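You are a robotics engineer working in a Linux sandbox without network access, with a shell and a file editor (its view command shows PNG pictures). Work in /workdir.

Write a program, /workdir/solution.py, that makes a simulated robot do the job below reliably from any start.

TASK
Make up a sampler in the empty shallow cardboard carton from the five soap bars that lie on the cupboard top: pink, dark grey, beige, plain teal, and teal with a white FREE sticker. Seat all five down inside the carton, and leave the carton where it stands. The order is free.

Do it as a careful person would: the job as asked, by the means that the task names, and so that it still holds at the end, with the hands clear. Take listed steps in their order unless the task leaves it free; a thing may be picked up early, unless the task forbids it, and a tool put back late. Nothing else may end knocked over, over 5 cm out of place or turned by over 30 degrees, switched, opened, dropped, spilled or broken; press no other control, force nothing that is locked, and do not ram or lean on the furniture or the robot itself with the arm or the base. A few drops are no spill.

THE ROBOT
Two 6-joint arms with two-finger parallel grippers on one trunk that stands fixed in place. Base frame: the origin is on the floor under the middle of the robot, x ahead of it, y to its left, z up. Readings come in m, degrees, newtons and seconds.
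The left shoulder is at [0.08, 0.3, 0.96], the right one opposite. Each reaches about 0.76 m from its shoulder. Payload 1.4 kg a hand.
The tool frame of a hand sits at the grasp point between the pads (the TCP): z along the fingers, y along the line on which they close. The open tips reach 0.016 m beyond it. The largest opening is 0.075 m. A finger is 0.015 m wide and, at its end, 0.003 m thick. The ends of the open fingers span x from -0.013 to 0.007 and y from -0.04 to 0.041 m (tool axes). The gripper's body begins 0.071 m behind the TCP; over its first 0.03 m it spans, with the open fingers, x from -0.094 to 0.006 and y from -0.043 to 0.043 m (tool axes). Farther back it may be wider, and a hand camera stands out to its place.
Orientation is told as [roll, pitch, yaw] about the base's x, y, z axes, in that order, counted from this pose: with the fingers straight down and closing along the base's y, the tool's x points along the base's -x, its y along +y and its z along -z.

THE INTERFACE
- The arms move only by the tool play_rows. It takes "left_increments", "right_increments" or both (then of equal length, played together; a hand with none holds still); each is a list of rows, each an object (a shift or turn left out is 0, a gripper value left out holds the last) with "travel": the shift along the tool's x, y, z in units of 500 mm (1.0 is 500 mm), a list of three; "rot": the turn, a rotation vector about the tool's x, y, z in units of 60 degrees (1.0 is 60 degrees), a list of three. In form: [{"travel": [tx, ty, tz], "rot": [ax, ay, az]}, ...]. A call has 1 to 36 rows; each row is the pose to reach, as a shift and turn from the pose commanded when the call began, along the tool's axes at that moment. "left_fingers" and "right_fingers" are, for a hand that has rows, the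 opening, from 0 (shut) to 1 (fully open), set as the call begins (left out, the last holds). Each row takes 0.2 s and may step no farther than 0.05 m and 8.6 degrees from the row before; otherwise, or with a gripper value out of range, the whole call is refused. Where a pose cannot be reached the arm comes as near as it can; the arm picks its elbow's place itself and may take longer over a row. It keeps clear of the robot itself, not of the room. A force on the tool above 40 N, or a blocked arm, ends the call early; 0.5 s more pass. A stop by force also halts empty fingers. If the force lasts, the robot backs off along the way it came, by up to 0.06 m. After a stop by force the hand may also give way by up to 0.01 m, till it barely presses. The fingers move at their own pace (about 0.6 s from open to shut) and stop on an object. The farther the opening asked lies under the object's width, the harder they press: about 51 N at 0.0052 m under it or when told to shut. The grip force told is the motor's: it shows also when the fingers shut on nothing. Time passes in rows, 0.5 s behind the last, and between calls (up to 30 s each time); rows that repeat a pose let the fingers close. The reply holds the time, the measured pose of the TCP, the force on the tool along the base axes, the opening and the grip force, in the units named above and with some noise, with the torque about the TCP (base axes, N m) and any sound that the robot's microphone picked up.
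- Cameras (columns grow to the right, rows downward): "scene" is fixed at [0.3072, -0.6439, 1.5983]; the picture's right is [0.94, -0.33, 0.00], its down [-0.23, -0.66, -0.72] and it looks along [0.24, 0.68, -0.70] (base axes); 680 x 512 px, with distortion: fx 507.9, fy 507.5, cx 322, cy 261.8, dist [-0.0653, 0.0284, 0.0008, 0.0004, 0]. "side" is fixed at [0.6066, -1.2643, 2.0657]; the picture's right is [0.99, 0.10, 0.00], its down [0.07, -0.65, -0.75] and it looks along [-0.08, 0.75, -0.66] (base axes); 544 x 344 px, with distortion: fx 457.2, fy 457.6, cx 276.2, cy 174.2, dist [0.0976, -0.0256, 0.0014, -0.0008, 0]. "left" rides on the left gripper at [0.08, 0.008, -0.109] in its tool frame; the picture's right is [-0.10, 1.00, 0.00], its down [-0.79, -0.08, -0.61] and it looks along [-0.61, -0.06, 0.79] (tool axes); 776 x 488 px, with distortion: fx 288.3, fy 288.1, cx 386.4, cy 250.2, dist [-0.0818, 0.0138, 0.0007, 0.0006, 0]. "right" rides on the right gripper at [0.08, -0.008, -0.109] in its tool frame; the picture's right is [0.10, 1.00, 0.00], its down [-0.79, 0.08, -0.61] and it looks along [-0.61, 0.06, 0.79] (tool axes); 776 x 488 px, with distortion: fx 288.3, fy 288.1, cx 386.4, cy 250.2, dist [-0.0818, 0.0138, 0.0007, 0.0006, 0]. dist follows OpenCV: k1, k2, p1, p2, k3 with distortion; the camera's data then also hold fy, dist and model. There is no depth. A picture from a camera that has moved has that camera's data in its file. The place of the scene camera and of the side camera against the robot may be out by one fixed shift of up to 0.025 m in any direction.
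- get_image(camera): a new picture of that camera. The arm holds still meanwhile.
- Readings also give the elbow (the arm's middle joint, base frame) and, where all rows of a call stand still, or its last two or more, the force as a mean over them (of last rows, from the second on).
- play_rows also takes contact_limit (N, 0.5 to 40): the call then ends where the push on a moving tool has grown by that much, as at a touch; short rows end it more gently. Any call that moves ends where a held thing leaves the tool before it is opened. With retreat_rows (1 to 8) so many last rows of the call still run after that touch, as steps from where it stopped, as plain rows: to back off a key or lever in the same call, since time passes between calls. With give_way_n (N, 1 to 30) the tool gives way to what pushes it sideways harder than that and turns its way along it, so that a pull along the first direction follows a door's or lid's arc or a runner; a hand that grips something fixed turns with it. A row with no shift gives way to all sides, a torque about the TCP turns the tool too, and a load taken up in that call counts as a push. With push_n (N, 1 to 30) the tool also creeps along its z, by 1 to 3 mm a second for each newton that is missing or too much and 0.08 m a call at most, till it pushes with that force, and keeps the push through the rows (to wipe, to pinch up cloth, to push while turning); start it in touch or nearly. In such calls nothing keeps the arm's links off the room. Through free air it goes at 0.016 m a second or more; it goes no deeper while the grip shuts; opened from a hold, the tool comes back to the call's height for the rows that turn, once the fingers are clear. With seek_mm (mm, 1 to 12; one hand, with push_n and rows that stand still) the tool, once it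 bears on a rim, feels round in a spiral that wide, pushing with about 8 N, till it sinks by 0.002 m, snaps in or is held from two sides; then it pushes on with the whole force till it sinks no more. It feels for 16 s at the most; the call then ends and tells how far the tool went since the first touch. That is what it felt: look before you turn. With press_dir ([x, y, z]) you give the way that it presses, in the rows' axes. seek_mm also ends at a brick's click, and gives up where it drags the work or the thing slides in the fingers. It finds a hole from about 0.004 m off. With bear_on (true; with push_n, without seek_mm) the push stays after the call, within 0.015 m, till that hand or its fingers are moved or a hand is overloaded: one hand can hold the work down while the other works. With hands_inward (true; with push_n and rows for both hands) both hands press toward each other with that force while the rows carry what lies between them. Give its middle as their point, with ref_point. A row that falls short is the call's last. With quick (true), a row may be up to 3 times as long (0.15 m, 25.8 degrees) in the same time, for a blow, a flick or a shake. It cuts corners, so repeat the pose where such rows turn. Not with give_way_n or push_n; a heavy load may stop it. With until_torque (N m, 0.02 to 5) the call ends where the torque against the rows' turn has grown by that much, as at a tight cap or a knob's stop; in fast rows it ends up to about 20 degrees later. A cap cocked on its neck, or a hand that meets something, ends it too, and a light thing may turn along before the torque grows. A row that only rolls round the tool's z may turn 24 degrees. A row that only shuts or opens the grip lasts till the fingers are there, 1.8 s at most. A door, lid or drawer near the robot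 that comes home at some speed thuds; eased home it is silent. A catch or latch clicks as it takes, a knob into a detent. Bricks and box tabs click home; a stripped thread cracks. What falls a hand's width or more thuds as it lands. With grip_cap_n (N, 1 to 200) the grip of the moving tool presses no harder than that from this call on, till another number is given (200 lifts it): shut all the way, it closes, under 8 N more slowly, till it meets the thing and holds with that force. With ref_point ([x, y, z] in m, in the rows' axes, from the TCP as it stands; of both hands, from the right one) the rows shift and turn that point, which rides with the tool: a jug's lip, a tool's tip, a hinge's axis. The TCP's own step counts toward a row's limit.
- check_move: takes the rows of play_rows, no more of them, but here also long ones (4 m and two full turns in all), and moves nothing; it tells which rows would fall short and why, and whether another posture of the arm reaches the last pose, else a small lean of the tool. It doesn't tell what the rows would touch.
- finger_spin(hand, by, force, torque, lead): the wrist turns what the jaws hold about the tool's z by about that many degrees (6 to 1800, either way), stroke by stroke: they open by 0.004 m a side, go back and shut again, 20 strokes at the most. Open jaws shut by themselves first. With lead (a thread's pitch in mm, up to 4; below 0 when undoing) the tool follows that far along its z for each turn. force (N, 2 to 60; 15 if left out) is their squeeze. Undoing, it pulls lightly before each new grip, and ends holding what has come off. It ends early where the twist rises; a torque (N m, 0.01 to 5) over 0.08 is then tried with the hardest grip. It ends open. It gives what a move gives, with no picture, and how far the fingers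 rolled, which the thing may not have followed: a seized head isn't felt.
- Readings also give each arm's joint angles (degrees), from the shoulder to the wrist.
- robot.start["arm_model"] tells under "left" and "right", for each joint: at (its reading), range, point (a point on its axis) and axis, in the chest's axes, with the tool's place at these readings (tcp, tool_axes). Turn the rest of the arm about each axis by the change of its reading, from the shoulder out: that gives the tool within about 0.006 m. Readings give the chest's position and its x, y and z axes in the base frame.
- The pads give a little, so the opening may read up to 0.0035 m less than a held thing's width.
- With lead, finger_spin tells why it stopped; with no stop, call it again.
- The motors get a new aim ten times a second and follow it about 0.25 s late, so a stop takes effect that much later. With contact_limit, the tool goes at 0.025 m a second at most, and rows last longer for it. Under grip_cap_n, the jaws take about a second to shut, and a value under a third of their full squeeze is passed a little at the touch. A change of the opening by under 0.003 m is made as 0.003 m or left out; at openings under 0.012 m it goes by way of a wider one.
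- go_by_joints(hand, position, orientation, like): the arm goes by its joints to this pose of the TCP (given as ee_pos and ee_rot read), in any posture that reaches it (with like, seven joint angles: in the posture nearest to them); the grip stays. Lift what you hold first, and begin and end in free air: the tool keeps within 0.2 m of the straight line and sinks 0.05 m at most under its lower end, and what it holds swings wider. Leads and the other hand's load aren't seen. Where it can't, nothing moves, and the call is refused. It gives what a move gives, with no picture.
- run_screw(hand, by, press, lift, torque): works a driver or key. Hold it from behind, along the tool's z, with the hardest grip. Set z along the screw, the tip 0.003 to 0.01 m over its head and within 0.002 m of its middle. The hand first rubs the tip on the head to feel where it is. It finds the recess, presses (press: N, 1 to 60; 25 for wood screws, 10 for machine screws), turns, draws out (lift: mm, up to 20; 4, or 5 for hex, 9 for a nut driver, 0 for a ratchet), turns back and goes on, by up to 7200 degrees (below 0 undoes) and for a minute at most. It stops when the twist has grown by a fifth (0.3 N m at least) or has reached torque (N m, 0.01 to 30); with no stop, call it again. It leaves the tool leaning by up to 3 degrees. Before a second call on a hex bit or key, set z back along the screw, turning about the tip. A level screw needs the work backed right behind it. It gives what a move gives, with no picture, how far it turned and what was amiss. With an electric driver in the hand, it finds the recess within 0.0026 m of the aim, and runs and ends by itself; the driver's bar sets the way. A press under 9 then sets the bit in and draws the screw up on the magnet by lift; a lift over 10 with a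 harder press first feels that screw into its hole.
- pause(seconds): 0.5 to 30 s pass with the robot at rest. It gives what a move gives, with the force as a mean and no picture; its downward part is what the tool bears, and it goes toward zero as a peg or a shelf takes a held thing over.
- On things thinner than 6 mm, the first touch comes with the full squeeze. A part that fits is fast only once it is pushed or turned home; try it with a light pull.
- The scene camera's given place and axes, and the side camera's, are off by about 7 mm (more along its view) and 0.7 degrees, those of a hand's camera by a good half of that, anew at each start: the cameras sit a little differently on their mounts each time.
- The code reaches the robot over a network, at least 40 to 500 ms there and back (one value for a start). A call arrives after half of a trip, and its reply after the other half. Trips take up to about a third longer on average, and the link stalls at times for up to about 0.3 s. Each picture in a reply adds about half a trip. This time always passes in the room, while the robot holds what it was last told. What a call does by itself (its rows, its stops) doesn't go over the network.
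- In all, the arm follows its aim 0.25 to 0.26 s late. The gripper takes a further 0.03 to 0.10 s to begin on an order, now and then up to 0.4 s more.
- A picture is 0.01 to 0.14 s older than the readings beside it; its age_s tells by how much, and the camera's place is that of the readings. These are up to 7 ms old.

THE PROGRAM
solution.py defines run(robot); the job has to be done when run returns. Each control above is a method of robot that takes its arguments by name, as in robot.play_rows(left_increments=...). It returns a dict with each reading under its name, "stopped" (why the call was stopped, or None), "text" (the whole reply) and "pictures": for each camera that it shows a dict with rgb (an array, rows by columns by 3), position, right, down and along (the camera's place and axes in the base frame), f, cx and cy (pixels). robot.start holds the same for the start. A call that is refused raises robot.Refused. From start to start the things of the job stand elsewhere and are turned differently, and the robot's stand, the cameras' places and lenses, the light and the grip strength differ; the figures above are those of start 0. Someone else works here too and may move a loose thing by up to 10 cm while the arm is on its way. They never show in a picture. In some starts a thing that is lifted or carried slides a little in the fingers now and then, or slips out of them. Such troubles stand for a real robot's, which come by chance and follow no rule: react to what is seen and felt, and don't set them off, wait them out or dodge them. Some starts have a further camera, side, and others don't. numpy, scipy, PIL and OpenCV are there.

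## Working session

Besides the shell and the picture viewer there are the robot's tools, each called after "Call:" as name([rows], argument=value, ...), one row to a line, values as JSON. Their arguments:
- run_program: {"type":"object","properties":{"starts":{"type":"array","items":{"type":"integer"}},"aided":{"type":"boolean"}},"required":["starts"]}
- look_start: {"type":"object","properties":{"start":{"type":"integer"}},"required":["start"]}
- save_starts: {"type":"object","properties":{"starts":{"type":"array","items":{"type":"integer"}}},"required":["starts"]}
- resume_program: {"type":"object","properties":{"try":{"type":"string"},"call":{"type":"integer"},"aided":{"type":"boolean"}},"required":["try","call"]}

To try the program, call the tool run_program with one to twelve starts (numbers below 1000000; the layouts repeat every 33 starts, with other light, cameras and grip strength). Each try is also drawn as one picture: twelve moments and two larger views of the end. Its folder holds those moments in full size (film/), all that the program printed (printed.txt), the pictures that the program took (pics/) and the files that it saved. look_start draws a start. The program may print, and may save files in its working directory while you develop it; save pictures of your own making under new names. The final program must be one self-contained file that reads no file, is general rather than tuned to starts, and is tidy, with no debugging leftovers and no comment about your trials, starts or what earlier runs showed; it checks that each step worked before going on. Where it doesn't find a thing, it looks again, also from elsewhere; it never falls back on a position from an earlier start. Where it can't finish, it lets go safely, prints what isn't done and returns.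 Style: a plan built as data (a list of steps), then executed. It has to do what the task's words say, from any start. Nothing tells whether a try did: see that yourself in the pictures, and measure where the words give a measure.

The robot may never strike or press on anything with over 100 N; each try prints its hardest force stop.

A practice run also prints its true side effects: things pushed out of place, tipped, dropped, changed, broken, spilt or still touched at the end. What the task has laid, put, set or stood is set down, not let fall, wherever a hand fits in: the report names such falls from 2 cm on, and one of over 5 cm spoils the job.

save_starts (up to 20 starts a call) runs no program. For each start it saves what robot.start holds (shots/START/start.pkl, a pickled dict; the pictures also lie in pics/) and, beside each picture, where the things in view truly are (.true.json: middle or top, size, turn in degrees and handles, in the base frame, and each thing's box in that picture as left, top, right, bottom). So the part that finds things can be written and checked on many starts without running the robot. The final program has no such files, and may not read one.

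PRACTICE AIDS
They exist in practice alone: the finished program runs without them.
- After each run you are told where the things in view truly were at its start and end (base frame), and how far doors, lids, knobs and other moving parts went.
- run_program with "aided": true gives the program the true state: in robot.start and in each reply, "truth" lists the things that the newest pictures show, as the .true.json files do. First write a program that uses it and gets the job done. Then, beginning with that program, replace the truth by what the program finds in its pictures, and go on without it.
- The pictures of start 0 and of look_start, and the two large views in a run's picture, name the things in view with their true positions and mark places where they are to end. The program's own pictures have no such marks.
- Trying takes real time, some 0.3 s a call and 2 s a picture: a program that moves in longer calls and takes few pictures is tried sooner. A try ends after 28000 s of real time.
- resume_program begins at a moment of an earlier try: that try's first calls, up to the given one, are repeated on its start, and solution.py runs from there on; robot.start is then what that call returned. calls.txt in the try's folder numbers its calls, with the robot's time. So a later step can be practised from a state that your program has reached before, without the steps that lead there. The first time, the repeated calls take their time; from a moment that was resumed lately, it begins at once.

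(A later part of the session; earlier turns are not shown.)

```bash
cd /workdir; cat src/00* src/10_geometry.py src/20_vision.py 2>/dev/null
```

```text
"""Pack five soap bars into the shallow carton, flat and in two layers.

The hand cameras find the bars (by their labels) and the carton (by its outline), and every
picture also refines a model of each arm's errors. From what has been seen a plan is built as a
list of steps. The steps are executed and checked one by one, and the plan is built anew
whenever the world turns out to differ from it.
"""
import functools
import itertools
from collections import Counter, namedtuple

import cv2
import numpy as np
from scipy.spatial.transform import Rotation

NAMES = ("pink", "dark grey", "beige", "plain teal", "stickered teal")
TOP = 0.86                                    # height of the cupboard top
BAR = np.array([0.0575, 0.0305, 0.0105])      # half sizes
CARTON = np.array([0.131, 0.079, 0.030])
WALL = 0.003
FLOOR, RIM = TOP + WALL, TOP + 2 * CARTON[2]
OPEN = 0.075
UP = np.array([0.0, 0.0, 1.0])


# ---------------------------------------------------------------------------------- geometry

def rigid(turn=(0, 0, 0), shift=(0, 0, 0)):
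    """4 x 4 pose (or a stack of them) from a rotation vector and a shift."""
    turn, shift = np.broadcast_arrays(np.array(turn, float), np.array(shift, float))
    pose = np.zeros(turn.shape[:-1] + (4, 4))
    pose[..., :3, :3] = Rotation.from_rotvec(turn.reshape(-1, 3).copy()).as_matrix().reshape(turn.shape + (3,))
    pose[..., :3, 3], pose[..., 3, 3] = shift, 1
    return pose


def screw(x):
    return rigid(x[:3], x[3:])


def unscrew(pose):
    return np.r_[Rotation.from_matrix(pose[:3, :3]).as_rotvec(), pose[:3, 3]]


def inv(pose):
    return np.linalg.inv(pose)


def put(pose, points):
    """Points given in the frame of pose, told in the frame that pose is given in."""
    return points @ np.swapaxes(pose[..., :3, :3], -1, -2) + pose[..., None, :3, 3]


def adjoint(pose):
    turn, shift = pose[:3, :3], pose[:3, 3]
    return np.block([[turn, np.zeros((3, 3))], [np.cross(shift, turn.T).T, turn]])


def flat(x, y, z, yaw):
    return rigid((0, 0, yaw), (x, y, z))


def yaw_of(pose):
    return np.arctan2(pose[..., 1, 0], pose[..., 0, 0])


def shifted(pose, by):
    return rigid(shift=by) @ pose


def blend(a, b, share):
    """Poses on the straight way from a to b."""
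    share = np.asarray(share, float)[..., None]
    pose = a @ rigid(share * unscrew(inv(a) @ b)[:3])
    pose[..., :3, 3] = a[:3, 3] + share * (b[:3, 3] - a[:3, 3])
    return pose


def apart(a, b):
    """Distance and angle between two poses."""
    step = unscrew(inv(a) @ b)
    return np.linalg.norm(step[3:]), np.linalg.norm(step[:3])


def gap(a, b):
    return np.linalg.norm(a[:3, 3] - b[:3, 3])


def lattice(*axes):
    return np.stack(np.meshgrid(*axes, indexing="ij"), -1).reshape(-1, len(axes))


def corners(half):
    return lattice(*[(-h, h) for h in half])


def solids_of(name, pose):
    """A thing as a list of boxes (pose, half sizes)."""
    if name != "carton":
        return [(pose, BAR)]
    walls = []
    for axis, sign in itertools.product((0, 1), (-1, 1)):
        half, middle = CARTON.copy(), np.zeros(3)
        half[axis], middle[axis] = WALL / 2, sign * (CARTON[axis] - WALL / 2)
        walls.append((pose @ rigid(shift=middle), half))
    return walls


class Arm:
    """Kinematics of one arm, with the errors between its readings and the truth."""

    AXES = np.array([[0, 0, 1], [0, 1, 0], [0, 1, 0], [0, 1, 0], [1, 0, 0], [0, 0, 1]], float)
    LINKS = np.array([[0.02, 0, 0], [0, 0, 0.264], [-0.06, 0, 0.245], [0, 0, 0.074],
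                      [0, 0, 0], [0.044, 0, 0.1663]])
    LOW = np.radians([-100, -80, 31, -84, -80, -112])
    HIGH = np.radians([100, 110, 165, 84, 80, 112])
    # Spread of the errors: base (turn, shift), joint zeros, camera mount (turn, shift).
    SPREAD = np.r_[[0.015] * 3, [0.012] * 3, np.radians([1, 1.5, 1.5, 4, 4, 4]),
                   [0.006] * 3, [0.004] * 3]

    def __init__(self, name, start):
        self.name, self.side = name, 1 if name == "left" else -1
        self.foot = np.array([0.06, 0.3 * self.side, start["chest position"][2]])
        self.mount = inv(self.reading(start)) @ camera_pose(start["pictures"][name])
        self.base, self.zeros, self.seat = np.eye(4), np.zeros(6), np.eye(4)

    def reading(self, reply):
        turn = Rotation.from_euler("xyz", reply[self.name + "_ee_rot"], degrees=True)
        return rigid(turn.as_rotvec(), reply[self.name + "_ee_pos"]) @ rigid((0, np.pi, 0))

    def frames(self, joints):
        frames = [rigid(shift=self.foot)]
        for turn, link in zip(rigid(self.AXES * joints[:, None]), rigid(shift=self.LINKS)):
            frames.append(frames[-1] @ turn @ link)
        return frames

    def invert(self, pose):
        """Joint angles of the ideal arm; out of reach, the elbow comes out straight."""
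        turn = pose[..., :3, :3]
        wrist = pose[..., :3, 3] - turn @ self.LINKS[5] - self.foot
        swing = np.arctan2(wrist[..., 1], wrist[..., 0])
        cos, sin = np.cos(swing)[..., None], np.sin(swing)[..., None]
        ahead = cos * turn[..., 0, :] + sin * turn[..., 1, :]
        across = cos * turn[..., 1, :] - sin * turn[..., 0, :]
        pitch = np.arctan2(ahead[..., 2], turn[..., 2, 2]) % (2 * np.pi)
        out = np.hypot(wrist[..., 0], wrist[..., 1]) - self.LINKS[0, 0] - self.LINKS[3, 2] * np.sin(pitch)
        up = wrist[..., 2] - self.LINKS[3, 2] * np.cos(pitch)
        upper, fore = np.linalg.norm(self.LINKS[1:3], axis=1)
        bend = np.arccos(np.clip((out**2 + up**2 - upper**2 - fore**2) / (2 * upper * fore), -1, 1))
        shoulder = np.arctan2(out, up) - np.arctan2(fore * np.sin(bend), upper + fore * np.cos(bend))
        elbow = bend - np.arctan2(self.LINKS[2, 0], self.LINKS[2, 2])
        return np.stack([swing, shoulder, elbow, pitch - shoulder - elbow,
                         -np.arcsin(np.clip(across[..., 2], -1, 1)),
                         np.arctan2(across[..., 0], across[..., 1])], -1)

    def tool(self, joints):
        """Where the tool truly is at these joint readings."""
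        return self.base @ self.frames(joints + self.zeros)[-1]

    def camera(self, joints):
        return self.tool(joints) @ self.mount @ self.seat

    def joints_for(self, pose):
        return self.invert(inv(self.base) @ pose) - self.zeros

    def slack(self, pose):
        """How far the joints stay within their range, as read and in truth (radians)."""
        joints = self.joints_for(pose)
        return np.min([np.minimum(q - self.LOW, self.HIGH - q).min(-1)
                       for q in (joints, joints + self.zeros)], axis=0)


def camera_pose(picture):
    axes = np.column_stack([picture["right"], picture["down"], picture["along"]])
    return rigid(Rotation.from_matrix(axes).as_rotvec(), picture["position"])


def hand_pose(point, heading, lean=0.0, tilt=0.0):
    """Tool pose whose fingers point down, leant towards heading and tilted sideways."""
    heading, lean, tilt = (np.asarray(a, float)[..., None] for a in (heading, lean, tilt))
    x, y, z = np.eye(3)
    return rigid(heading * z, point) @ rigid(tilt * x) @ rigid((np.pi - lean) * y)


# ------------------------------------------------------------------------------------ vision

# The open gripper's outline as its own camera sees it (left hand, tool frame, mm).
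OUTLINE = (
    [(6.9, -39.2, 10.8), (6.9, -44.5, -16.1), (7.0, -60.9, -54.8), (7.1, -60.9, -62.4)],
    [(5.9, -60.8, -63.3), (-41.5, -61.3, -62.8)],
    [(5.6, -37.5, 13.6), (-1.2, -37.6, 15.8), (-9.6, -37.5, 12.4), (-48.6, -37.6, -44.0)],
    [(-0.6, -19.2, -71.1), (-1.3, 1.0, -70.8)],
    [(7.0, 2.5, -74.4), (6.9, 2.2, -67.7)],
    [(7.5, 4.6, -65.3), (7.2, 26.4, -65.1)],
    [(5.8, 37.5, 13.1), (-1.0, 37.5, 16.0), (-11.3, 37.3, 10.1), (-40.3, 37.7, -32.2)],
    [(7.0, 39.4, 10.6), (7.4, 44.3, -16.7), (6.8, 59.2, -51.0), (6.4, 59.7, -71.1)])
# One finger in slices from tip to root: tool z, least tool x, thickness.
FINGER = np.array([[0.016, -0.003, 0.003], [0.012, -0.011, 0.003], [-0.016, -0.030, 0.0075],
                   [-0.044, -0.050, 0.019], [-0.055, -0.090, 0.0235], [-0.071, -0.094, 0.0235]])
FINGER_EDGE = 0.007                           # greatest tool x of a finger

# The wrapper's print (bar frame, mm): white shapes, the brand's letters, the sticker.
WHITE = (
    [(-28.3, 20.4), (-18.1, 20.4), (-13.5, 15.5), (-15.9, 13.8), (-18.2, 15.6), (-18.2, 5.3),
     (-27.9, 5.3), (-27.9, 15.5), (-30.0, 13.7), (-32.4, 15.5)],
    [(-5.4, 19.9), (8.0, 19.8), (8.7, 5.1), (-4.9, 5.0)],
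    [(19.8, 20.0), (24.2, 20.0), (24.2, 11.3), (29.0, 9.1), (28.0, 5.8), (20.0, 8.7)],
    [(-57, -11.8), (57, -12.0), (57, -22.3), (-57, -22.3)])
BRAND = (
    [(-25, -1.9), (-27.6, -0.7), (-30.2, -2.2), (-24.8, -5.8), (-27.4, -7.3), (-30.5, -6)],
    [(-22, -0.8), (-22, -6), (-19.1, -7.4), (-16.1, -6), (-16.1, -0.8)],
    [(-12.9, -0.8), (-8.7, -1), (-6.9, -4.2), (-8.7, -7.2), (-12.9, -7.3), (-12.9, -0.8)],
    [(-4.1, -0.9), (0, -1.1), (1.9, -4.2), (0, -7.2), (-4.1, -7.4), (-4.1, -0.9)],
    [(4.9, -0.9), (4.9, -7.4), (9.9, -7.5)],
    [(15.1, -0.9), (17.9, -2.1), (17.9, -6.3), (15.1, -7.6), (12.3, -6.2), (12.3, -2.1), (15.1, -0.9)],
    [(20.7, -1), (23, -7.4), (25.5, -1.3), (28, -7.5), (30.4, -1.1)])
LABEL_Z, LABEL_HALF = 0.010, np.array([0.045, 0.025])
# Tint of each wrapper against its white: log(red / green), log(green / blue).
TINTS = {"pink": (0.36, -0.18), "dark grey": (-0.08, -0.12), "beige": (0.08, 0.32), "teal": (-0.7, 0.03)}

# How a held bar may shift between the pads (turn, shift in its own frame), and where to seek it then.
HOLD_SPREAD = np.array([0.02, 0.1, 0.02, 0.01, 0.001, 0.004])
SLIDES = rigid([(0, turn, 0) for turn in (0, 0.2, -0.2, 0, 0, 0)],
               [(0, 0, 0)] * 3 + [(0.012, 0, 0), (-0.012, 0, 0), (0, 0, -0.01)])

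CELL = 0.0025                                 # top view of the work area
PLAN_ORIGIN, PLAN_SHAPE = np.array([0.2, -0.7]), (320, 560)
PLAN = (lattice(*map(np.arange, PLAN_SHAPE)) * CELL + PLAN_ORIGIN).reshape(PLAN_SHAPE + (2,))

# What a picture says about a pose: its normal equations there, and how well it matched.
Fit = namedtuple("Fit", "pose hessian gradient quality name")


def blur(image, across, down=None):
    return cv2.GaussianBlur(image, (0, 0), sigmaX=across, sigmaY=down or across)


def sample(image, uv):
    uv = np.float32(uv)
    return cv2.remap(image, uv[..., 0], uv[..., 1], cv2.INTER_LINEAR)


@functools.lru_cache(maxsize=100)
def label_image(blur_x, blur_y):
    """Layers of the print at 0.5 mm a pixel: white shapes, brand, sticker, the sort's own word."""
    def layer(shapes=(), strokes=(), box=None):
        image = np.zeros((257, 481), np.uint8)
        if box:
            shapes = [[box[:2], (box[2], box[1]), box[2:], (box[0], box[3])]]
        shapes, strokes = ([np.int32((np.array(p) + (60, 32)) * 64) for p in group] for group in (shapes, strokes))
        cv2.fillPoly(image, shapes, 1, shift=4)
        cv2.polylines(image, strokes, False, 1, 6, shift=4)
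        return np.float32(image[::2, ::2])

    white = layer(WHITE)
    small_print = (0.7 * layer(box=(-43.6, -20.1, -31.2, -13.7)) + 0.3 * layer(box=(-5.4, -18.6, 23.7, -15.6))
                   + 0.5 * layer(box=(29.4, -18.8, 43.7, -15.0)))
    sticker = np.maximum(white, layer(box=(-0.4, 2.7, 36.0, 18.5))) - white - 0.9 * layer(box=(7, 5.2, 28.5, 16))
    layers = [white - small_print, layer(strokes=BRAND), sticker, layer(box=(-31.2, -20.2, -12.1, -13.8))]
    return blur(np.dstack(layers), blur_x, blur_y)


def label_at(xy, blur_xy):
    return sample(label_image(*np.maximum(np.round(blur_xy / 0.00025), 1) / 2), (xy + (0.060, 0.032)) / 0.0005)


def finger_points(width):
    """Corner points of the slices of both fingers, shaped (2, slices, 4, 3)."""
    one = np.array([[(x, width / 2 + y, z) for x in (back, FINGER_EDGE) for y in (0, thick)]
                    for z, back, thick in FINGER])
    return np.array([one, one * (1, -1, 1)])


def along_edges(edges, spacing):
    """Points and unit tangents along straight edges."""
    points, tangents = [], []
    for a, b in edges:
        length = np.linalg.norm(b - a)
        count = max(2, int(length / spacing))
        points.append(a + np.outer((np.arange(count) + 0.5) / count, b - a))
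        tangents.append(np.tile((b - a) / length, (count, 1)))
    return np.vstack(points), np.vstack(tangents)


def descend(measure, pose, scales, spread=(0.06, 0.012)):
    """Gauss-Newton on a pose from coarse to fine, loosely held to where it began."""
    prior, begin, fit = np.diag(np.repeat(spread, 3) ** -2.0), inv(pose), None
    for scale in scales:
        fit = measure(pose, scale)
        if fit is None:
            break
        pose = pose @ screw(-np.linalg.solve(fit.hessian + prior, fit.gradient + prior @ unscrew(begin @ pose)))
    return fit


class View:
    """One picture of a hand camera."""

    def __init__(self, arm, picture, width):
        self.arm, self.width, self.rgb = arm, width, picture["rgb"]
        self.joints = arm.invert(camera_pose(picture) @ inv(arm.mount))
        self.focal = np.array([picture["f"], picture.get("fy", picture["f"])])
        self.centre = np.array([picture["cx"], picture["cy"]]) - 0.5
        self.lens = picture.get("dist", [0] * 5)
        self.wobble, self.sightings, self.pose = np.eye(4), [], None
        self.locate()

    def locate(self):
        self.pose = self.arm.camera(self.joints) @ self.wobble

    def pixels(self, points):
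        """Where points of the camera's frame show in the picture."""
        k1, k2, p1, p2, k3 = self.lens
        x, y = np.moveaxis(points[..., :2] / np.maximum(points[..., 2:], 1e-3), -1, 0)
        r = np.minimum(x * x + y * y, 6)
        gain = 1 + r * (k1 + r * (k2 + r * k3))
        bent = np.stack([x * gain + 2 * p1 * x * y + p2 * (r + 2 * x * x),
                         y * gain + 2 * p2 * x * y + p1 * (r + 2 * y * y)], -1)
        return np.clip(bent * self.focal + self.centre, -9999, 9999)

    def project(self, points, pose=np.eye(4)):
        return self.pixels(put(inv(self.pose) @ pose, points))


class Reader:
    """Finds bars and the carton in one view."""

    def __init__(self, view):
        self.view = view
        colour = np.float32(view.rgb)
        self.white, self.soft = colour.min(2) - 0.4 * colour.max(2), blur(colour, 0.7)
        self.tint = -np.diff(np.log(blur(colour, 1.0) + 10), axis=2)
        rows, columns = self.white.shape
        fingers = view.pixels(put(inv(view.arm.mount @ view.arm.seat), finger_points(view.width)))
        hand = np.zeros((rows, columns), np.uint8)
        body = np.vstack([fingers[:, -1].reshape(-1, 2), [(columns / 3, rows), (columns / 1.5, rows)]])
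        for part in (*fingers, body):
            cv2.fillConvexPoly(hand, cv2.convexHull(np.int32(part.reshape(-1, 2))), 1)
        self.tint -= np.median(self.tint[hand > 0], axis=0)           # the gripper is neutral grey
        self.free = np.float32(cv2.dilate(hand, np.ones((11, 11), np.uint8)) == 0)

    def visible(self, points, solids):
        """Which points (base frame) are in the picture and behind neither hand nor solids."""
        clear = sample(self.free, self.view.project(points)) > 0.99
        for pose, half in solids:
            eye = put(inv(pose), self.view.pose[None, :3, 3])[0]
            ray = put(inv(pose), points) - eye + 1e-9
            near, far = (-half - eye) / ray, (half - eye) / ray
            enter, leave = np.minimum(near, far).max(-1), np.maximum(near, far).min(-1)
            clear &= (enter > leave) | (enter > 1) | (leave < 0)
        return clear

    def from_above(self, image, z, steepness=0.35):
        """The image laid out on the plane at height z, and where that is worth anything."""
        points = np.dstack([PLAN, np.full(PLAN_SHAPE, z)])
        uv, eye = self.view.project(points), self.view.pose[:3, 3]
        steep = eye[2] - z > steepness * np.linalg.norm(points - eye, axis=2)
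        return sample(image, uv), steep & (sample(self.free, uv) > 0.99)

    def label_seeds(self):
        """Poses at which the top view looks like a label, best first."""
        plan, valid = self.from_above(self.white, TOP + 0.022)
        weight = np.float32(valid)
        plan = (blur(plan * weight, 0.8) / (blur(weight, 0.8) + 1e-3)
                - blur(plan * weight, 4) / (blur(weight, 4) + 1e-3)) * weight
        left, top, width, height = cv2.boundingRect(np.uint8(valid))
        if min(width, height) < 20:
            return []
        plan = plan[top:top + height, left:left + width]
        offsets = lattice(*[np.arange(-20, 21) * CELL] * 2).reshape(41, 41, 2)
        yaws, scores = np.radians(np.arange(0, 360, 10)), []
        for yaw in yaws:
            xy = offsets @ flat(0, 0, 0, yaw)[:2, :2]
            window = np.float32((abs(xy) < LABEL_HALF - 0.002).all(2))
            pattern = (label_at(xy, np.full(2, 0.0025)) - label_at(xy, np.full(2, 0.01)))[..., 0] * window
            energy = cv2.filter2D(plan**2, -1, window) + 4 * window.sum()
            scores.append(cv2.filter2D(plan, -1, pattern / np.linalg.norm(pattern)) / np.sqrt(energy))
        best, which = np.max(scores, 0), np.argmax(scores, 0)
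        peaks = np.argwhere((best == cv2.dilate(best, np.ones((9, 9)))) & (best > 0.42))
        peaks = sorted(map(tuple, peaks), key=lambda at: -best[at])[:10]
        return [flat(*PLAN[top + at[0], left + at[1]], TOP + BAR[2], yaws[which[at]]) for at in peaks]

    def fit_bar(self, pose, solids):
        fit = descend(lambda at, scale: self.match_label(at, scale / 1000, solids), pose,
                      (5, 5, 4, 3, 3, 2, 2, 1, 1, 0.5, 0.5, 0.5))
        return fit if fit and fit.quality > 0.8 else None

    def fit_held(self, grip):
        """The tool in the frame of the bar that it holds, given what it was; None if that does not show."""
        tool = self.view.pose @ inv(self.view.arm.mount @ self.view.arm.seat)
        for slide in SLIDES:
            fit = self.fit_bar(tool @ inv(grip) @ slide, [])
            if fit:
                prior, off = np.diag(HOLD_SPREAD**-2), unscrew(grip @ inv(tool) @ fit.pose)
                step = np.linalg.solve(fit.hessian / 4 + prior, fit.gradient / 4 + prior @ off)
                return inv(fit.pose @ screw(-step)) @ tool
        return None

    def match_label(self, pose, smooth, solids):
        """Compare the picture with the print of a bar at this pose."""
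        eye = (inv(pose) @ self.view.pose)[:3, 3]
        cross = self.view.project(np.array([[0, 0, LABEL_Z], [1e-3, 0, LABEL_Z], [0, 1e-3, LABEL_Z]]), pose)
        footprint = 1e-3 * np.linalg.norm(np.linalg.pinv(cross[1:] - cross[0]), axis=0)
        if eye[2] < LABEL_Z + 0.01 or not 1e-4 < footprint.max() < 0.005:
            return None
        step = np.clip(max(footprint.min(), smooth / 2), 0.0006, 0.002)
        xs, ys = (np.arange(-int(h / step), int(h / step) + 1) * step for h in LABEL_HALF)
        points = lattice(xs, ys, [LABEL_Z]).reshape(len(xs), len(ys), 3)
        seen = self.visible(put(pose, points), solids)
        if seen.mean() < 0.4:
            return None
        uv, layers = self.view.project(points, pose), label_at(points[..., :2], footprint)
        white, printed = sample(self.white, uv), seen & (layers[..., 0] > 0.6)
        if printed.any():
            glare = np.float32(white > 1.2 * np.percentile(white[printed], 40) + 5)
            seen &= blur(glare, 0.003 / step) < 0.08 + 30 * smooth**1.2
        if seen.mean() < 0.35:
            return None
        weight = np.float32(seen)[..., None]
        stack = np.dstack([white, layers, weight]) * weight
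        fine, coarse = (blur(stack, s / step) for s in (smooth, smooth + 0.009))
        stack = fine[..., :5] / (fine[..., 5:] + 1e-3) - coarse[..., :5] / (coarse[..., 5:] + 1e-3)
        shown, basis, trust = stack[seen][:, 0], stack[seen][:, 1:], 1.0
        for _ in range(3):
            solver = np.linalg.solve((basis.T * trust) @ basis + np.eye(4) * 0.05, basis.T * trust)
            gains = solver @ shown
            misfit = shown - basis @ gains
            noise = max(1.48 * np.median(abs(misfit)), 0.04 * abs(gains[0]), 0.4)
            trust = 1 / (1 + (misfit / (2.4 * noise)) ** 2)
        if gains[0] < 3:
            return None
        slope = np.dstack(np.gradient(stack @ np.r_[1, gains] / 2, step))[seen]
        rays = points[seen] - eye
        slope = np.c_[slope, -(slope * rays[:, :2]).sum(1) / rays[:, 2]]
        change = np.c_[np.cross(points[seen], slope), slope]
        change -= basis @ (solver @ change)
        weighted = change.T * trust * step**2 / (16 * np.prod(np.hypot(footprint, smooth)) + 2e-5) / noise**2
        return Fit(pose, weighted @ change, weighted @ misfit, np.corrcoef(shown, basis @ gains)[0, 1],
                   self.name_bar(sample(self.tint, uv)[seen], layers[seen], gains))

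    @staticmethod
    def name_bar(tint, layers, gains):
        """Which bar this is; just "teal" where the sticker's place is hidden."""
        body = np.median(tint[abs(layers).sum(1) < 0.3], axis=0) if (abs(layers).sum(1) < 0.3).any() else 0
        name = min(TINTS, key=lambda n: min(np.linalg.norm(body - np.multiply(TINTS[n], k)) for k in (0.5, 1)))
        if name == "teal" and (abs(layers[:, 2]) > 0.2).mean() > 0.03:
            return "stickered teal" if gains[2] > 0.35 * gains[0] else "plain teal"
        return name

    def carton_votes(self):
        """Top view: above zero under cardboard, below zero on anything else, zero if unseen."""
        red, yellow = np.moveaxis(self.tint, 2, 0)
        card = np.where((red > 0.1) & (yellow > 0), np.clip((yellow - 0.19) / 0.12, 0, 1) - 0.4, -0.1)
        low, high = (self.from_above(card, z, 0.25) for z in (TOP, RIM))
        return np.minimum(low[0], high[0]) * (low[1] & high[1])

    def fit_carton(self, pose, solids):
        def measure(at, reach):
            eye = (inv(at) @ self.view.pose)[:3, 3]
            ends = corners(CARTON)
            outline = [(a, b) for a, b in itertools.combinations(ends, 2)
                       if (a != b).sum() == 1 and ((np.sign(a) * eye > CARTON) & (a == b)).sum() == 1]
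            points, tangents = along_edges(outline, 0.005)
            seen = self.visible(put(at, points)[None], solids)[0]
            return match_edges(self.view, self.soft, at, points[seen], tangents[seen], reach,
                               self.tint[..., 1], self.free) if seen.sum() > 25 else None

        fit = descend(measure, pose, (14, 12, 8, 8, 5, 4, 3, 3, 3))
        return fit._replace(name="carton") if fit and fit.quality > 0.65 else None


def edge_frames(view, pose, points, tangents):
    """Pixels of edge points, their normals in the picture, and how the pixels move with the points."""
    uv = view.project(points, pose)
    moves = np.stack([(view.project(points + axis * 1e-4, pose) - uv) / 1e-4 for axis in np.eye(3)], -1)
    normals = np.einsum("nij,nj->ni", moves, tangents)[:, ::-1] * (1, -1)
    return uv, normals / (np.linalg.norm(normals, axis=1, keepdims=True) + 1e-9), moves


def match_edges(view, image, pose, points, tangents, reach, inner=None, free=None):
    """Compare model edges with the nearest strong edges; inner is an image that is higher inside."""
    uv, normals, moves = edge_frames(view, pose, points, tangents)
    normals *= np.sign(np.einsum("ni,nij,nj->n", normals, moves, points))[:, None]
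    steps = np.arange(-reach - 3, reach + 3.1, 0.5)
    lines = uv[:, None] + steps[:, None] * normals[:, None]
    profile, steps = sample(image, lines), steps[6:-6]
    strength = np.linalg.norm(profile[:, 5:-7] - profile[:, 7:-5], axis=2)
    drop, usable = np.ones_like(strength), np.ones(len(uv), bool)
    if inner is not None:
        drop, usable = sample(inner, lines), sample(free, lines).min(1) > 0.99
        drop = np.clip(drop[:, :-12] - drop[:, 12:], 0, 0.3)
    rows = np.arange(len(uv))
    peak = np.clip((strength * drop * np.exp(-0.5 * (steps / reach) ** 2)).argmax(1), 1, len(steps) - 2)
    before, at, after = (strength[rows, peak + k] for k in (-1, 0, 1))
    offset = steps[peak] + 0.5 * np.clip(0.5 * (before - after) / np.minimum(before - 2 * at + after, -1e-6), -1, 1)
    found = usable & (drop[rows, peak] > 0.12)
    if found.sum() < 20:
        return None
    slope, noise = np.einsum("ni,nij->nj", normals, moves), max(0.5, reach / 4)
    change = np.c_[np.cross(points, slope), slope]
    weighted = change.T * found * 0.4 / (noise**2 + (offset / 2) ** 2)
    return Fit(pose, weighted @ change, -weighted @ offset, (found & (abs(offset) < 1.5)).sum() / usable.sum(), None)


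def fit_gripper(views):
    """Where the open gripper sits in its camera's frame, from the mean of several views."""
    view, arm = views[0], views[0].arm
    image = blur(np.mean([v.rgb for v in views], axis=0, dtype=np.float32), 0.8)
    lines = [np.array(line) * (1, arm.side, 1) / 1000 for line in OUTLINE]
    points, tangents = along_edges([edge for line in lines for edge in zip(line, line[1:])], 0.002)
    pose = view.pose @ inv(arm.mount)
    normals = edge_frames(view, pose, points, tangents)[1][::3]
    shifts = lattice(*[np.linspace(-0.015, 0.015, 25)] * 3)
    uv = view.project(points[::3] + shifts[:, None], pose)
    strength = np.linalg.norm(sample(image, uv + 2 * normals) - sample(image, uv - 2 * normals), axis=2)
    pose = pose @ rigid(shift=shifts[np.minimum(strength, 20).mean(1).argmax()])
    fit = descend(lambda at, reach: match_edges(view, image, at, points, tangents, reach),
                  pose, (5, 4, 3, 2, 2), (0.008, 0.004))
    return fit._replace(pose=inv(view.pose) @ fit.pose) if fit and fit.quality > 0.7 else None


def find_carton(votes):
    """The pose at which the carton's footprint gathers most votes, or None."""
    offsets = lattice(*[np.arange(-62, 63) * CELL] * 2).reshape(125, 125, 2)
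    best, pose = 0.02, None
    for yaw in np.radians(np.arange(0, 180, 4)):
        window = np.float32((abs(offsets @ flat(0, 0, 0, yaw)[:2, :2]) < CARTON[:2]).all(2))
        score = cv2.filter2D(np.float32(votes), -1, window / window.sum(), borderType=cv2.BORDER_CONSTANT)
        at = np.unravel_index(score.argmax(), PLAN_SHAPE)
        if score[at] > best:
            best, pose = score[at], flat(*PLAN[at], TOP + CARTON[2], yaw)
    return pose
```

```bash
cd /workdir; cat src/30_world.py src/40_reach.py
```

```text
# ------------------------------------------------------------------------------------- world

WOBBLE = np.repeat([0.003, 0.0008], 3)        # what the arm model leaves unexplained in one view
SURE = 0.92                                   # quality from which one fit is believed by itself
DOUBT = np.repeat([0.2, 0.03], 3)             # how wrong the first guess of a pose may be


class Stay:
    """A thing for as long as it lies in one place."""

    def __init__(self, name, pose, sighted=False):
        self.name, self.pose, self.first, self.sighted = name, pose, pose, sighted


class Sighting:
    """A fit as a whitened measurement of a pose in the camera's frame."""

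    def __init__(self, stay, seen, fit):
        values, vectors = np.linalg.eigh(fit.hessian)
        values = np.sqrt(np.maximum(values, 1e-6))
        self.stay, self.seen, self.unseen = stay, seen, inv(seen)
        self.root, self.rest = (vectors * values).T, vectors.T @ fit.gradient / values

    def misfit(self, pose):
        return self.root @ unscrew(self.unseen @ pose) + self.rest

    def surprise(self, view):
        """By how many standard deviations this differs from what was known before."""
        pose = inv(view.pose) @ self.stay.pose
        slack = self.root @ np.c_[adjoint(inv(pose)) * 1.5 * WOBBLE, np.diag(np.repeat([0.015, 0.001], 3))]
        misfit = self.misfit(pose)
        return np.sqrt(misfit @ np.linalg.solve(np.eye(6) + slack @ slack.T, misfit))


class World:
    """What is known of the things and of the arms' errors, fitted to all views together."""

    def __init__(self, arms):
        self.arms, self.views, self.stays, self.grippers = arms, [], {}, {}
        self.ground = np.zeros((0, 1, 2), np.float32)

    def poses(self):
        return {name: stay.pose for name, stay in self.stays.items()}

    def flattened(self):
        """The poses, with those that lie nearly flat laid exactly so."""
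        rests = {name: self.resting(stay)[0] for name, stay in self.stays.items()}
        return {name: rests[name] if pose[2, 2] > 0.995 and gap(pose, rests[name]) < 0.006 else pose
                for name, pose in self.poses().items()}

    def note_ground(self):
        """Widen the part of the top that is known to bear things."""
        feet = [put(pose, corners(CARTON if name == "carton" else BAR))[:, None, :2]
                for name, pose in self.poses().items() if name == "carton" or abs(pose[2, 3] - TOP - BAR[2]) < 0.004]
        self.ground = cv2.convexHull(np.float32(np.concatenate([self.ground, *feet])))

    def solids(self, but=()):
        return [box for name, stay in self.stays.items() if name not in but for box in solids_of(name, stay.pose)]

    def resting(self, stay):
        """The nearest pose in which the thing would lie flat on something, and how surely it does."""
        x, y, z = stay.pose[:3, 3]
        levels, spread = [TOP + (CARTON if stay.name == "carton" else BAR)[2]], 1.0
        if stay.name != "carton" and "carton" in self.stays and in_carton(self.stays["carton"].pose, stay.pose):
            levels, spread = FLOOR + BAR[2] * np.array([1, 3]), 4.0
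        level = min(levels, key=lambda height: abs(height - z))
        return flat(x, y, level, yaw_of(stay.pose)), np.array([0.006, 0.006, 1, 1, 1, 0.0004]) * spread

    def solve(self, tolerances=(4, 4, 4)):
        """Robust least squares over the arms' errors, each view's wobble and each thing's pose."""
        stays = list({id(s.stay): s.stay for view in self.views for s in view.sightings}.values())
        sizes = [(arm, 18) for arm in self.arms] + [(item, 6) for item in self.views + stays]
        ends = np.cumsum([size for _, size in sizes])
        place = {item: np.arange(end - size, end) for (item, size), end in zip(sizes, ends)}
        for tolerance in tolerances:
            hessian, gradient = np.eye(ends[-1]), np.zeros(ends[-1])

            def add(index, change, misfit, scale=np.inf):
                weighted = change.T / (1 + misfit @ misfit / scale**2)
                hessian[np.ix_(index, index)] += weighted @ change
                gradient[index] += weighted @ misfit

            for arm in self.arms:
                pivot = rigid(shift=arm.foot)
                errors = np.r_[unscrew(inv(pivot) @ arm.base @ pivot), arm.zeros, unscrew(arm.seat)]
                add(place[arm], np.diag(1 / arm.SPREAD), errors / arm.SPREAD)
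                if arm in self.grippers:
                    own, mount = self.grippers[arm], arm.mount @ arm.seat
                    add(place[arm][12:], -own.root @ adjoint(mount), own.misfit(inv(mount)))
            for view in self.views:
                arm = view.arm
                add(place[view], np.diag(1 / WOBBLE), unscrew(view.wobble) / WOBBLE)
                frames = [adjoint(arm.base @ frame) for frame in arm.frames(view.joints + arm.zeros)[:6]]
                moves = np.column_stack([frames[0], *[f[:, :3] @ axis for f, axis in zip(frames, arm.AXES)],
                                         adjoint(view.pose), adjoint(view.pose)])
                for sighting in view.sightings:
                    pose = sighting.stay.pose
                    add(np.r_[place[arm], place[view], place[sighting.stay]],
                        sighting.root @ np.c_[-adjoint(inv(pose)) @ moves, np.eye(6)],
                        sighting.misfit(inv(view.pose) @ pose), tolerance)
            for stay in stays:
                rest, spread = self.resting(stay)
                add(place[stay], np.diag(1 / spread), unscrew(inv(rest) @ stay.pose) / spread, tolerance)
                add(place[stay], np.diag(1 / DOUBT), unscrew(inv(stay.first) @ stay.pose) / DOUBT)
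            step = -np.linalg.solve(hessian, gradient)
            for arm in self.arms:
                base, zeros, seat = step[place[arm]].reshape(3, 6)
                pivot = rigid(shift=arm.foot)
                arm.base = arm.base @ pivot @ screw(base) @ inv(pivot)
                arm.zeros, arm.seat = arm.zeros + zeros, arm.seat @ screw(seat)
            for view in self.views:
                view.wobble = view.wobble @ screw(step[place[view]])
                view.locate()
            for stay in stays:
                stay.pose = stay.pose @ screw(step[place[stay]])

    def read(self, reader, search, hiding=()):
        """Fits of the things in one view: where they are expected, and with search wherever else."""
        fits = [(reader.fit_carton if name == "carton" else reader.fit_bar)(stay.pose, [*self.solids([name]), *hiding])
                for name, stay in self.stays.items()]
        fits = [fit for fit in fits if fit]
        for seed in reader.label_seeds() if search else ():
            if not any(overlap(seed, fit.pose) for fit in fits if fit.name != "carton" and fit.quality > SURE):
                fits += filter(None, [reader.fit_bar(seed, self.solids(but=NAMES))])
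        return [fit for fit in fits if fit.name == "carton" or not any(
            other.name != "carton" and other.quality > fit.quality and overlap(fit.pose, other.pose) for other in fits)]

    def packed(self):
        """The bars in the carton, in its frame."""
        carton = self.poses().get("carton")
        return {name: inv(carton) @ pose for name, pose in self.poses().items()
                if name != "carton" and carton is not None and in_carton(carton, pose)}

    def observe(self, reader, search=False, hiding=()):
        """Take in one more view and tell what it shows; a thing that has moved begins a new stay."""
        view, carton, packed = reader.view, self.stays["carton"], self.packed()
        expected, strays = {}, {}
        for fit in self.read(reader, search, hiding):
            there = [name for name, stay in self.stays.items() if alike(name, stay.pose, fit, 0.014)]
            if there:
                expected[there[0]] = fit
            elif fit.name == "carton" or fit.quality > SURE and fit.name in NAMES:
                strays[fit.name] = fit
        fits = {**strays, **expected}
        for name, fit in fits.items():
            sighting = Sighting(self.stays.get(name), inv(view.pose) @ fit.pose, fit)
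            if not (sighting.stay and sighting.stay.sighted) or sighting.surprise(view) > 5:
                sighting.stay = self.stays[name] = Stay(name, fit.pose, sighted=True)
            view.sightings.append(sighting)
        self.views.append(view)
        self.solve()
        if self.stays["carton"] is not carton:
            self.stays.update({name: Stay(name, self.stays["carton"].pose @ pose)
                               for name, pose in packed.items() if name not in fits})
        return set(fits)

    def seen_from(self, view):
        """The things as the view's arm has to take them just there, its unexplained error included."""
        error = view.arm.camera(view.joints) @ inv(view.pose)
        return {name: error @ pose for name, pose in self.flattened().items()}

    def regroup(self, seen, before):
        """Make things of pairs (view, fit): one of those that agree, named by most of them."""
        groups, self.stays = [], {}
        for view, fit in sorted(seen, key=lambda pair: -pair[1].quality):
            group = next((g for g in groups if alike(g[0][1].name, g[0][1].pose, fit, 0.035)), None)
            groups.append([(view, fit)]) if group is None else group.append((view, fit))
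        for group in sorted(groups, key=lambda g: -sum(fit.quality**12 for _, fit in g)):
            best = group[0][1]
            votes = {name: sum((fit.name == name) + 0.1 * (fit.name.split()[-1] in name) for _, fit in group)
                     + 3 * (name in before and alike(name, before[name], best, 0.014))
                     for name in (*NAMES, "carton") if name not in self.stays}
            name = max(votes, key=votes.get, default=None)
            clash = any(overlap(best.pose, pose) and abs(best.pose[2, 3] - pose[2, 3]) < 0.014
                        for other, pose in self.poses().items() if "carton" not in (name, other))
            if votes.get(name) and not clash and (len(group) > 1 or best.quality > SURE):
                self.stays[name] = Stay(name, best.pose, sighted=True)
                for view, fit in group:
                    view.sightings.append(Sighting(self.stays[name], inv(view.pose) @ fit.pose, fit))

    def survey(self, views):
        """Take in views of a still scene afresh, going over them again as the arms become better known."""
        before, packed = self.poses(), self.packed()
        self.views += [view for view in views if view not in self.views]
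        for arm in self.arms:
            fit = arm not in self.grippers and fit_gripper([view for view in views if view.arm is arm])
            if fit:
                self.grippers[arm] = Sighting(None, fit.pose, fit)
                arm.seat = inv(fit.pose @ arm.mount)
        for search in (True, True, False):
            for view in views:
                view.sightings = []
                view.locate()
            self.regroup([(view, fit) for view in views for fit in self.read(Reader(view), search)], before)
            self.solve((1000, 300, 100, 30, 10, 4, 4))
            if search and "carton" not in self.stays:
                pose = find_carton(np.mean([Reader(view).carton_votes() for view in views], axis=0))
                if pose is not None:
                    turned = (pose[:3, 0] @ before.get("carton", pose)[:3, 0]) < 0
                    self.stays["carton"] = Stay("carton", pose @ rigid(turned * np.pi * UP))
        if "carton" in self.stays:
            for name, pose in packed.items():
                self.stays.setdefault(name, Stay(name, self.stays["carton"].pose @ pose))
            self.note_ground()


def alike(name, pose, fit, within):
    """Whether a fit may be of the thing that lies at this pose."""
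    distance, angle = apart(pose, fit.pose)
    return (name == "carton") == (fit.name == "carton") and distance < within and angle < 0.5


def overlap(pose, other):
    """Whether of two bars lying so one would hide the other's label."""
    return np.linalg.norm(pose[:2, 3] - other[:2, 3]) < 0.04


def in_carton(carton, pose):
    return (abs((inv(carton) @ pose)[:2, 3]) < CARTON[:2]).all()


# ----------------------------------------------------------------------- reach and clearance

RELEASE = 0.067                               # opening at which a bar is let go
TIP_HEIGHT = 0.002                            # of the fingertips over a gripped bar's underside
# Boxes (least corner, greatest corner) round the hand's plate, motor, camera stalk and camera.
HAND_BOXES = (((-0.096, -0.046, -0.102), (0.008, 0.046, -0.071)),
              ((-0.080, -0.036, -0.210), (-0.008, 0.036, -0.102)),
              ((-0.008, -0.018, -0.148), (0.090, 0.018, -0.123)),
              ((0.073, -0.024, -0.136), (0.105, 0.024, -0.104)))


def box_edges(low, high):
    ends = lattice(*zip(low, high))
    return [(a, b) for a, b in itertools.combinations(ends, 2) if (a != b).sum() == 1]


@functools.lru_cache(maxsize=None)
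def hand_points(width):
    """Points on the edges of the hand (tool frame)."""
    fingers = finger_points(width)
    edges = [pair for finger in fingers for a, b in zip(finger, finger[1:]) for pair in zip(a, b)]
    edges += [(piece[1], piece[3]) for finger in fingers for piece in finger[2:]]
    body = [edge for box in HAND_BOXES for edge in box_edges(*box)]
    return np.vstack([fingers.reshape(-1, 3), along_edges(edges, 0.007)[0], along_edges(body, 0.012)[0],
                      *[lattice(*zip(*box)) for box in HAND_BOXES]])


BAR_POINTS = np.vstack([corners(BAR), along_edges([e for e in box_edges(-BAR, BAR) if e[0][2] == e[1][2]], 0.012)[0]])


def clearance(points, things):
    """How far sets of points (..., n, 3) stay from things; height over them counts threefold."""
    least = np.full(points.shape[:-2], 0.05)
    for name, pose in things.items():
        half, local = CARTON if name == "carton" else BAR, put(inv(pose), points)
        beside = np.maximum(abs(local[..., 0]) - half[0], abs(local[..., 1]) - half[1])
        if name == "carton":
            beside = abs(beside + WALL / 2) - WALL / 2
        least = np.minimum(least, np.maximum(beside, 3 * (local[..., 2] - half[2])).min(-1))
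    return least


def lowest(poses, points):
    return (poses[..., 2, :3] @ points.T).min(-1) + poses[..., 2, 3]


def standing(poses, points, height):
    """The poses moved up or down until the lowest of the points is at that height."""
    poses = poses.copy()
    poses[..., 2, 3] += height - lowest(poses, points)
    return poses


def squeeze(room, least, ample):
    """Cost of having little room: none from ample on, 1 at least, impossible below."""
    return np.where(room < least, np.inf, (np.maximum(ample - room, 0) / (ample - least)) ** 2)


def grip_pose(lean, offset):
    """The tool in the frame of a bar that it holds across its width, short of its middle."""
    pose = hand_pose((-offset, 0, 0), 0, np.radians(lean))
    return standing(pose, finger_points(2 * BAR[1]).reshape(-1, 3), TIP_HEIGHT - BAR[2])


GRIPS = [grip_pose(lean, offset) for lean in (0, 14, 26, 37, 46) for offset in (0, 0.018, 0.035)]
ENDS = rigid([(0, 0, 0), (0, 0, np.pi)])


# Least joint slack (radians) and least room (m): a plan keeps something in hand for its execution.
PLANNING, DOING = (0.02, 0.003), (-0.01, 0.0005)
# A tool pose, the pose over it from which it is reached, and what that costs.
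Option = namedtuple("Option", "cost tool over")


def hover(arm, tools, height, slack):
    """Poses over the given ones, drawn back towards the shoulder as far as the reach demands."""
    inward = arm.foot - tools[..., :3, 3]
    inward *= (1, 1, 0) / np.linalg.norm(inward[..., :2], axis=-1, keepdims=True)
    overs, short = tools.copy(), np.ones(len(tools), bool)
    for back in (0, 0.008, 0.016, 0.028, 0.045):
        overs[short, :3, 3] = (tools[:, :3, 3] + back * inward + height[..., None] * UP)[short]
        short[short] = arm.slack(overs[short]) < slack
    return overs, ~short


def rate(arm, tools, points, things, margins):
    """The options of bringing the points, which ride with the tool, down to each of these poses."""
    slack, least = margins
    cost, overs = 0.6 * squeeze(arm.slack(tools), slack, 0.2), tools.copy()
    room, live = np.full(len(tools), -1.0), np.flatnonzero(np.isfinite(cost))
    if len(live):
        points = points[(tools[live, 2, :3] @ points.T + tools[live, 2, 3:] < RIM + 0.006).any(0)]
        room[live] = clearance(put(tools[live], points), things)
        live = live[room[live] >= least]
    if len(live):
        overs[live], reached = hover(arm, tools[live], RIM + 0.014 - lowest(tools[live], points), slack)
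        room[live[~reached]] = -1
        way = (overs - tools)[:, :3, 3]
        aslant = live[way[live, :2].any(1)]
        for share in (0.2, 0.4, 0.6, 0.8):
            passing = put(tools[aslant], points) + share * way[aslant, None]
            room[aslant] = np.minimum(room[aslant], clearance(passing, things))
    return Option(cost + 2 * squeeze(room, least, 0.010), tools, overs)


def cheapest(options, extra=0):
    cost = options.cost + extra
    return Option(*(column[cost.argmin()] for column in options._replace(cost=cost)))


def above(things, height):
    """The things that stand up over this height."""
    return {name: pose for name, pose in things.items()
            if name == "carton" or put(pose, corners(BAR))[:, 2].max() > height + 0.008}


def pick_option(arm, grip, bar, things, margins):
    """The best way to take a bar with this grip; the closing fingers may turn it a little."""
    turns, pivot = np.radians([0, -7, 7]), rigid(shift=(grip[0, 3], 0, 0))
    bars = (bar @ ENDS[:, None] @ pivot @ rigid(np.outer(turns, UP)) @ inv(pivot)).reshape(-1, 4, 4)
    things = above(things, bar[2, 3] - BAR[2])
    options = rate(arm, bars @ grip, hand_points(OPEN), things, margins)
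    jostling = squeeze(clearance(put(bars, BAR_POINTS), things), -0.004, 0)
    return cheapest(options, 3 * np.tile(abs(turns), 2) + jostling + 10 * abs(grip[0, 3]))


# Ways to hold a bar askew while setting it down: pitch (far end up) and roll, in degrees.
SLANTS = [(pitch, roll) for pitch in (0, 7, -7) for roll in (0, 7, -7, 14, -14, 20, -20)
          if abs(pitch) + abs(roll) <= 21]


def place_options(arm, grip, slots, things, margins, slants=SLANTS):
    """For each slot of one level, the best way to set down a bar that is held with this grip."""
    hand = hand_points(RELEASE)
    points, body = np.vstack([hand, put(inv(grip), BAR_POINTS)]), hand[hand[:, 2] < -0.05]
    things = above(things, slots[0, 2, 3] - BAR[2])
    best = Option(np.full(len(slots), np.inf), slots.copy(), slots.copy())
    for end, (pitch, roll) in itertools.product(ENDS, np.radians(slants)):
        tool = standing(rigid((roll, 0, 0)) @ rigid((0, -pitch, 0)) @ grip, points, 0.0012 - BAR[2])
        fall = (tool @ inv(grip))[2, 3]
        if fall < 0.015 and lowest(tool, body) > 0.006 - BAR[2]:
            options = rate(arm, slots @ (end @ tool), points, things, margins)
            options.cost[:] += 70 * (fall - 0.0012)
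            better = options.cost < best.cost
            for kept, new in zip(best, options):
                kept[better] = new[better]
    return best


# A stroke of the shut fingers against a bar's side: the spot, from the bar's middle, and its travel.
Stroke = namedtuple("Stroke", "spot travel")
# Attitudes of the shut hand for a stroke: heading against the arm's own, lean, roll (degrees).
ATTITUDES = np.radians(lattice(range(-60, 61, 15), (0, 15, 27, 38, 47, 54, 60), (-100, -80, -50, 0, 50, 80, 100)))


def stroke_options(arm, bar, stroke, things, margins):
    """The best way to make a stroke, as the options of its beginning and its end."""
    points, ground = hand_points(0.0), bar[2, 3] - BAR[2]
    body = points[:, 2] <= -0.05
    spot, travel = stroke.spot @ bar[:3, :3], stroke.travel
    axis = np.argmax(abs(spot) / BAR)
    outward, sideways = bar[:3, axis] * np.sign(spot[axis]), bar[:3, 1 - axis]
    contact = bar[:3, 3] + BAR[axis] * outward + spot[1 - axis] * sideways
    heading, lean, roll = ATTITUDES.T
    attitudes = hand_pose(contact, heading + bearing(arm, contact), lean) @ rigid(np.outer(roll, UP))
    found = []
    for height in (0.005, 0.009, 0.013):
        starts = standing(attitudes, points[~body], ground + height)
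        placed = put(starts, points[~body]) - contact
        depth = np.where(placed[..., 2] < BAR[2] + 0.001, -placed @ outward, -np.inf)
        leading = depth > depth.max(1, keepdims=True) - 0.003
        beside = (placed @ sideways * leading).sum(1) / leading.sum(1)
        starts[:, :3, 3] += np.outer(depth.max(1) + 0.006, outward) - np.outer(beside, sideways)
        begin, middle, end = (rate(arm, shifted(starts, share * (travel - 0.006 * outward)), points, things, margins)
                              for share in (0, 0.5, 1))
        cost = (np.max([begin.cost, middle.cost, end.cost], axis=0) + 60 * height
                + squeeze(clearance(put(starts, points[body]), {"bar": bar}), 0.003, 0.01)
                + squeeze(lowest(starts, points[body]) - ground, 0.006, 0.015)
                + 2 * np.maximum(starts[:, :3, 2] @ outward, 0) + abs(starts[:, :3, 2] @ sideways))
        found.append([cheapest(options._replace(cost=cost)) for options in (begin, end)])
    return min(found, key=lambda pair: pair[0].cost)


def bearing(arm, point):
    return np.arctan2(point[..., 1] - arm.foot[1], point[..., 0] - arm.foot[0])


def vantages(arm, point):
    """Tool poses from which the hand's camera has the point in open view, from three sides."""
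    for heading in bearing(arm, point) + np.radians([0, 30, -30]):
        for slant in np.radians(np.arange(22, 63, 8)):
            eye = point - 0.26 * np.array([np.sin(slant) * np.cos(heading), np.sin(slant) * np.sin(heading),
                                           -np.cos(slant)])
            pose = hand_pose((0, 0, 0), heading, slant - np.radians(17))
            pose = shifted(pose, eye - (pose @ arm.mount)[:3, 3])
            if arm.slack(pose) > 0.05 and lowest(pose, hand_points(OPEN)) > RIM + 0.025:
                yield pose
                break
```

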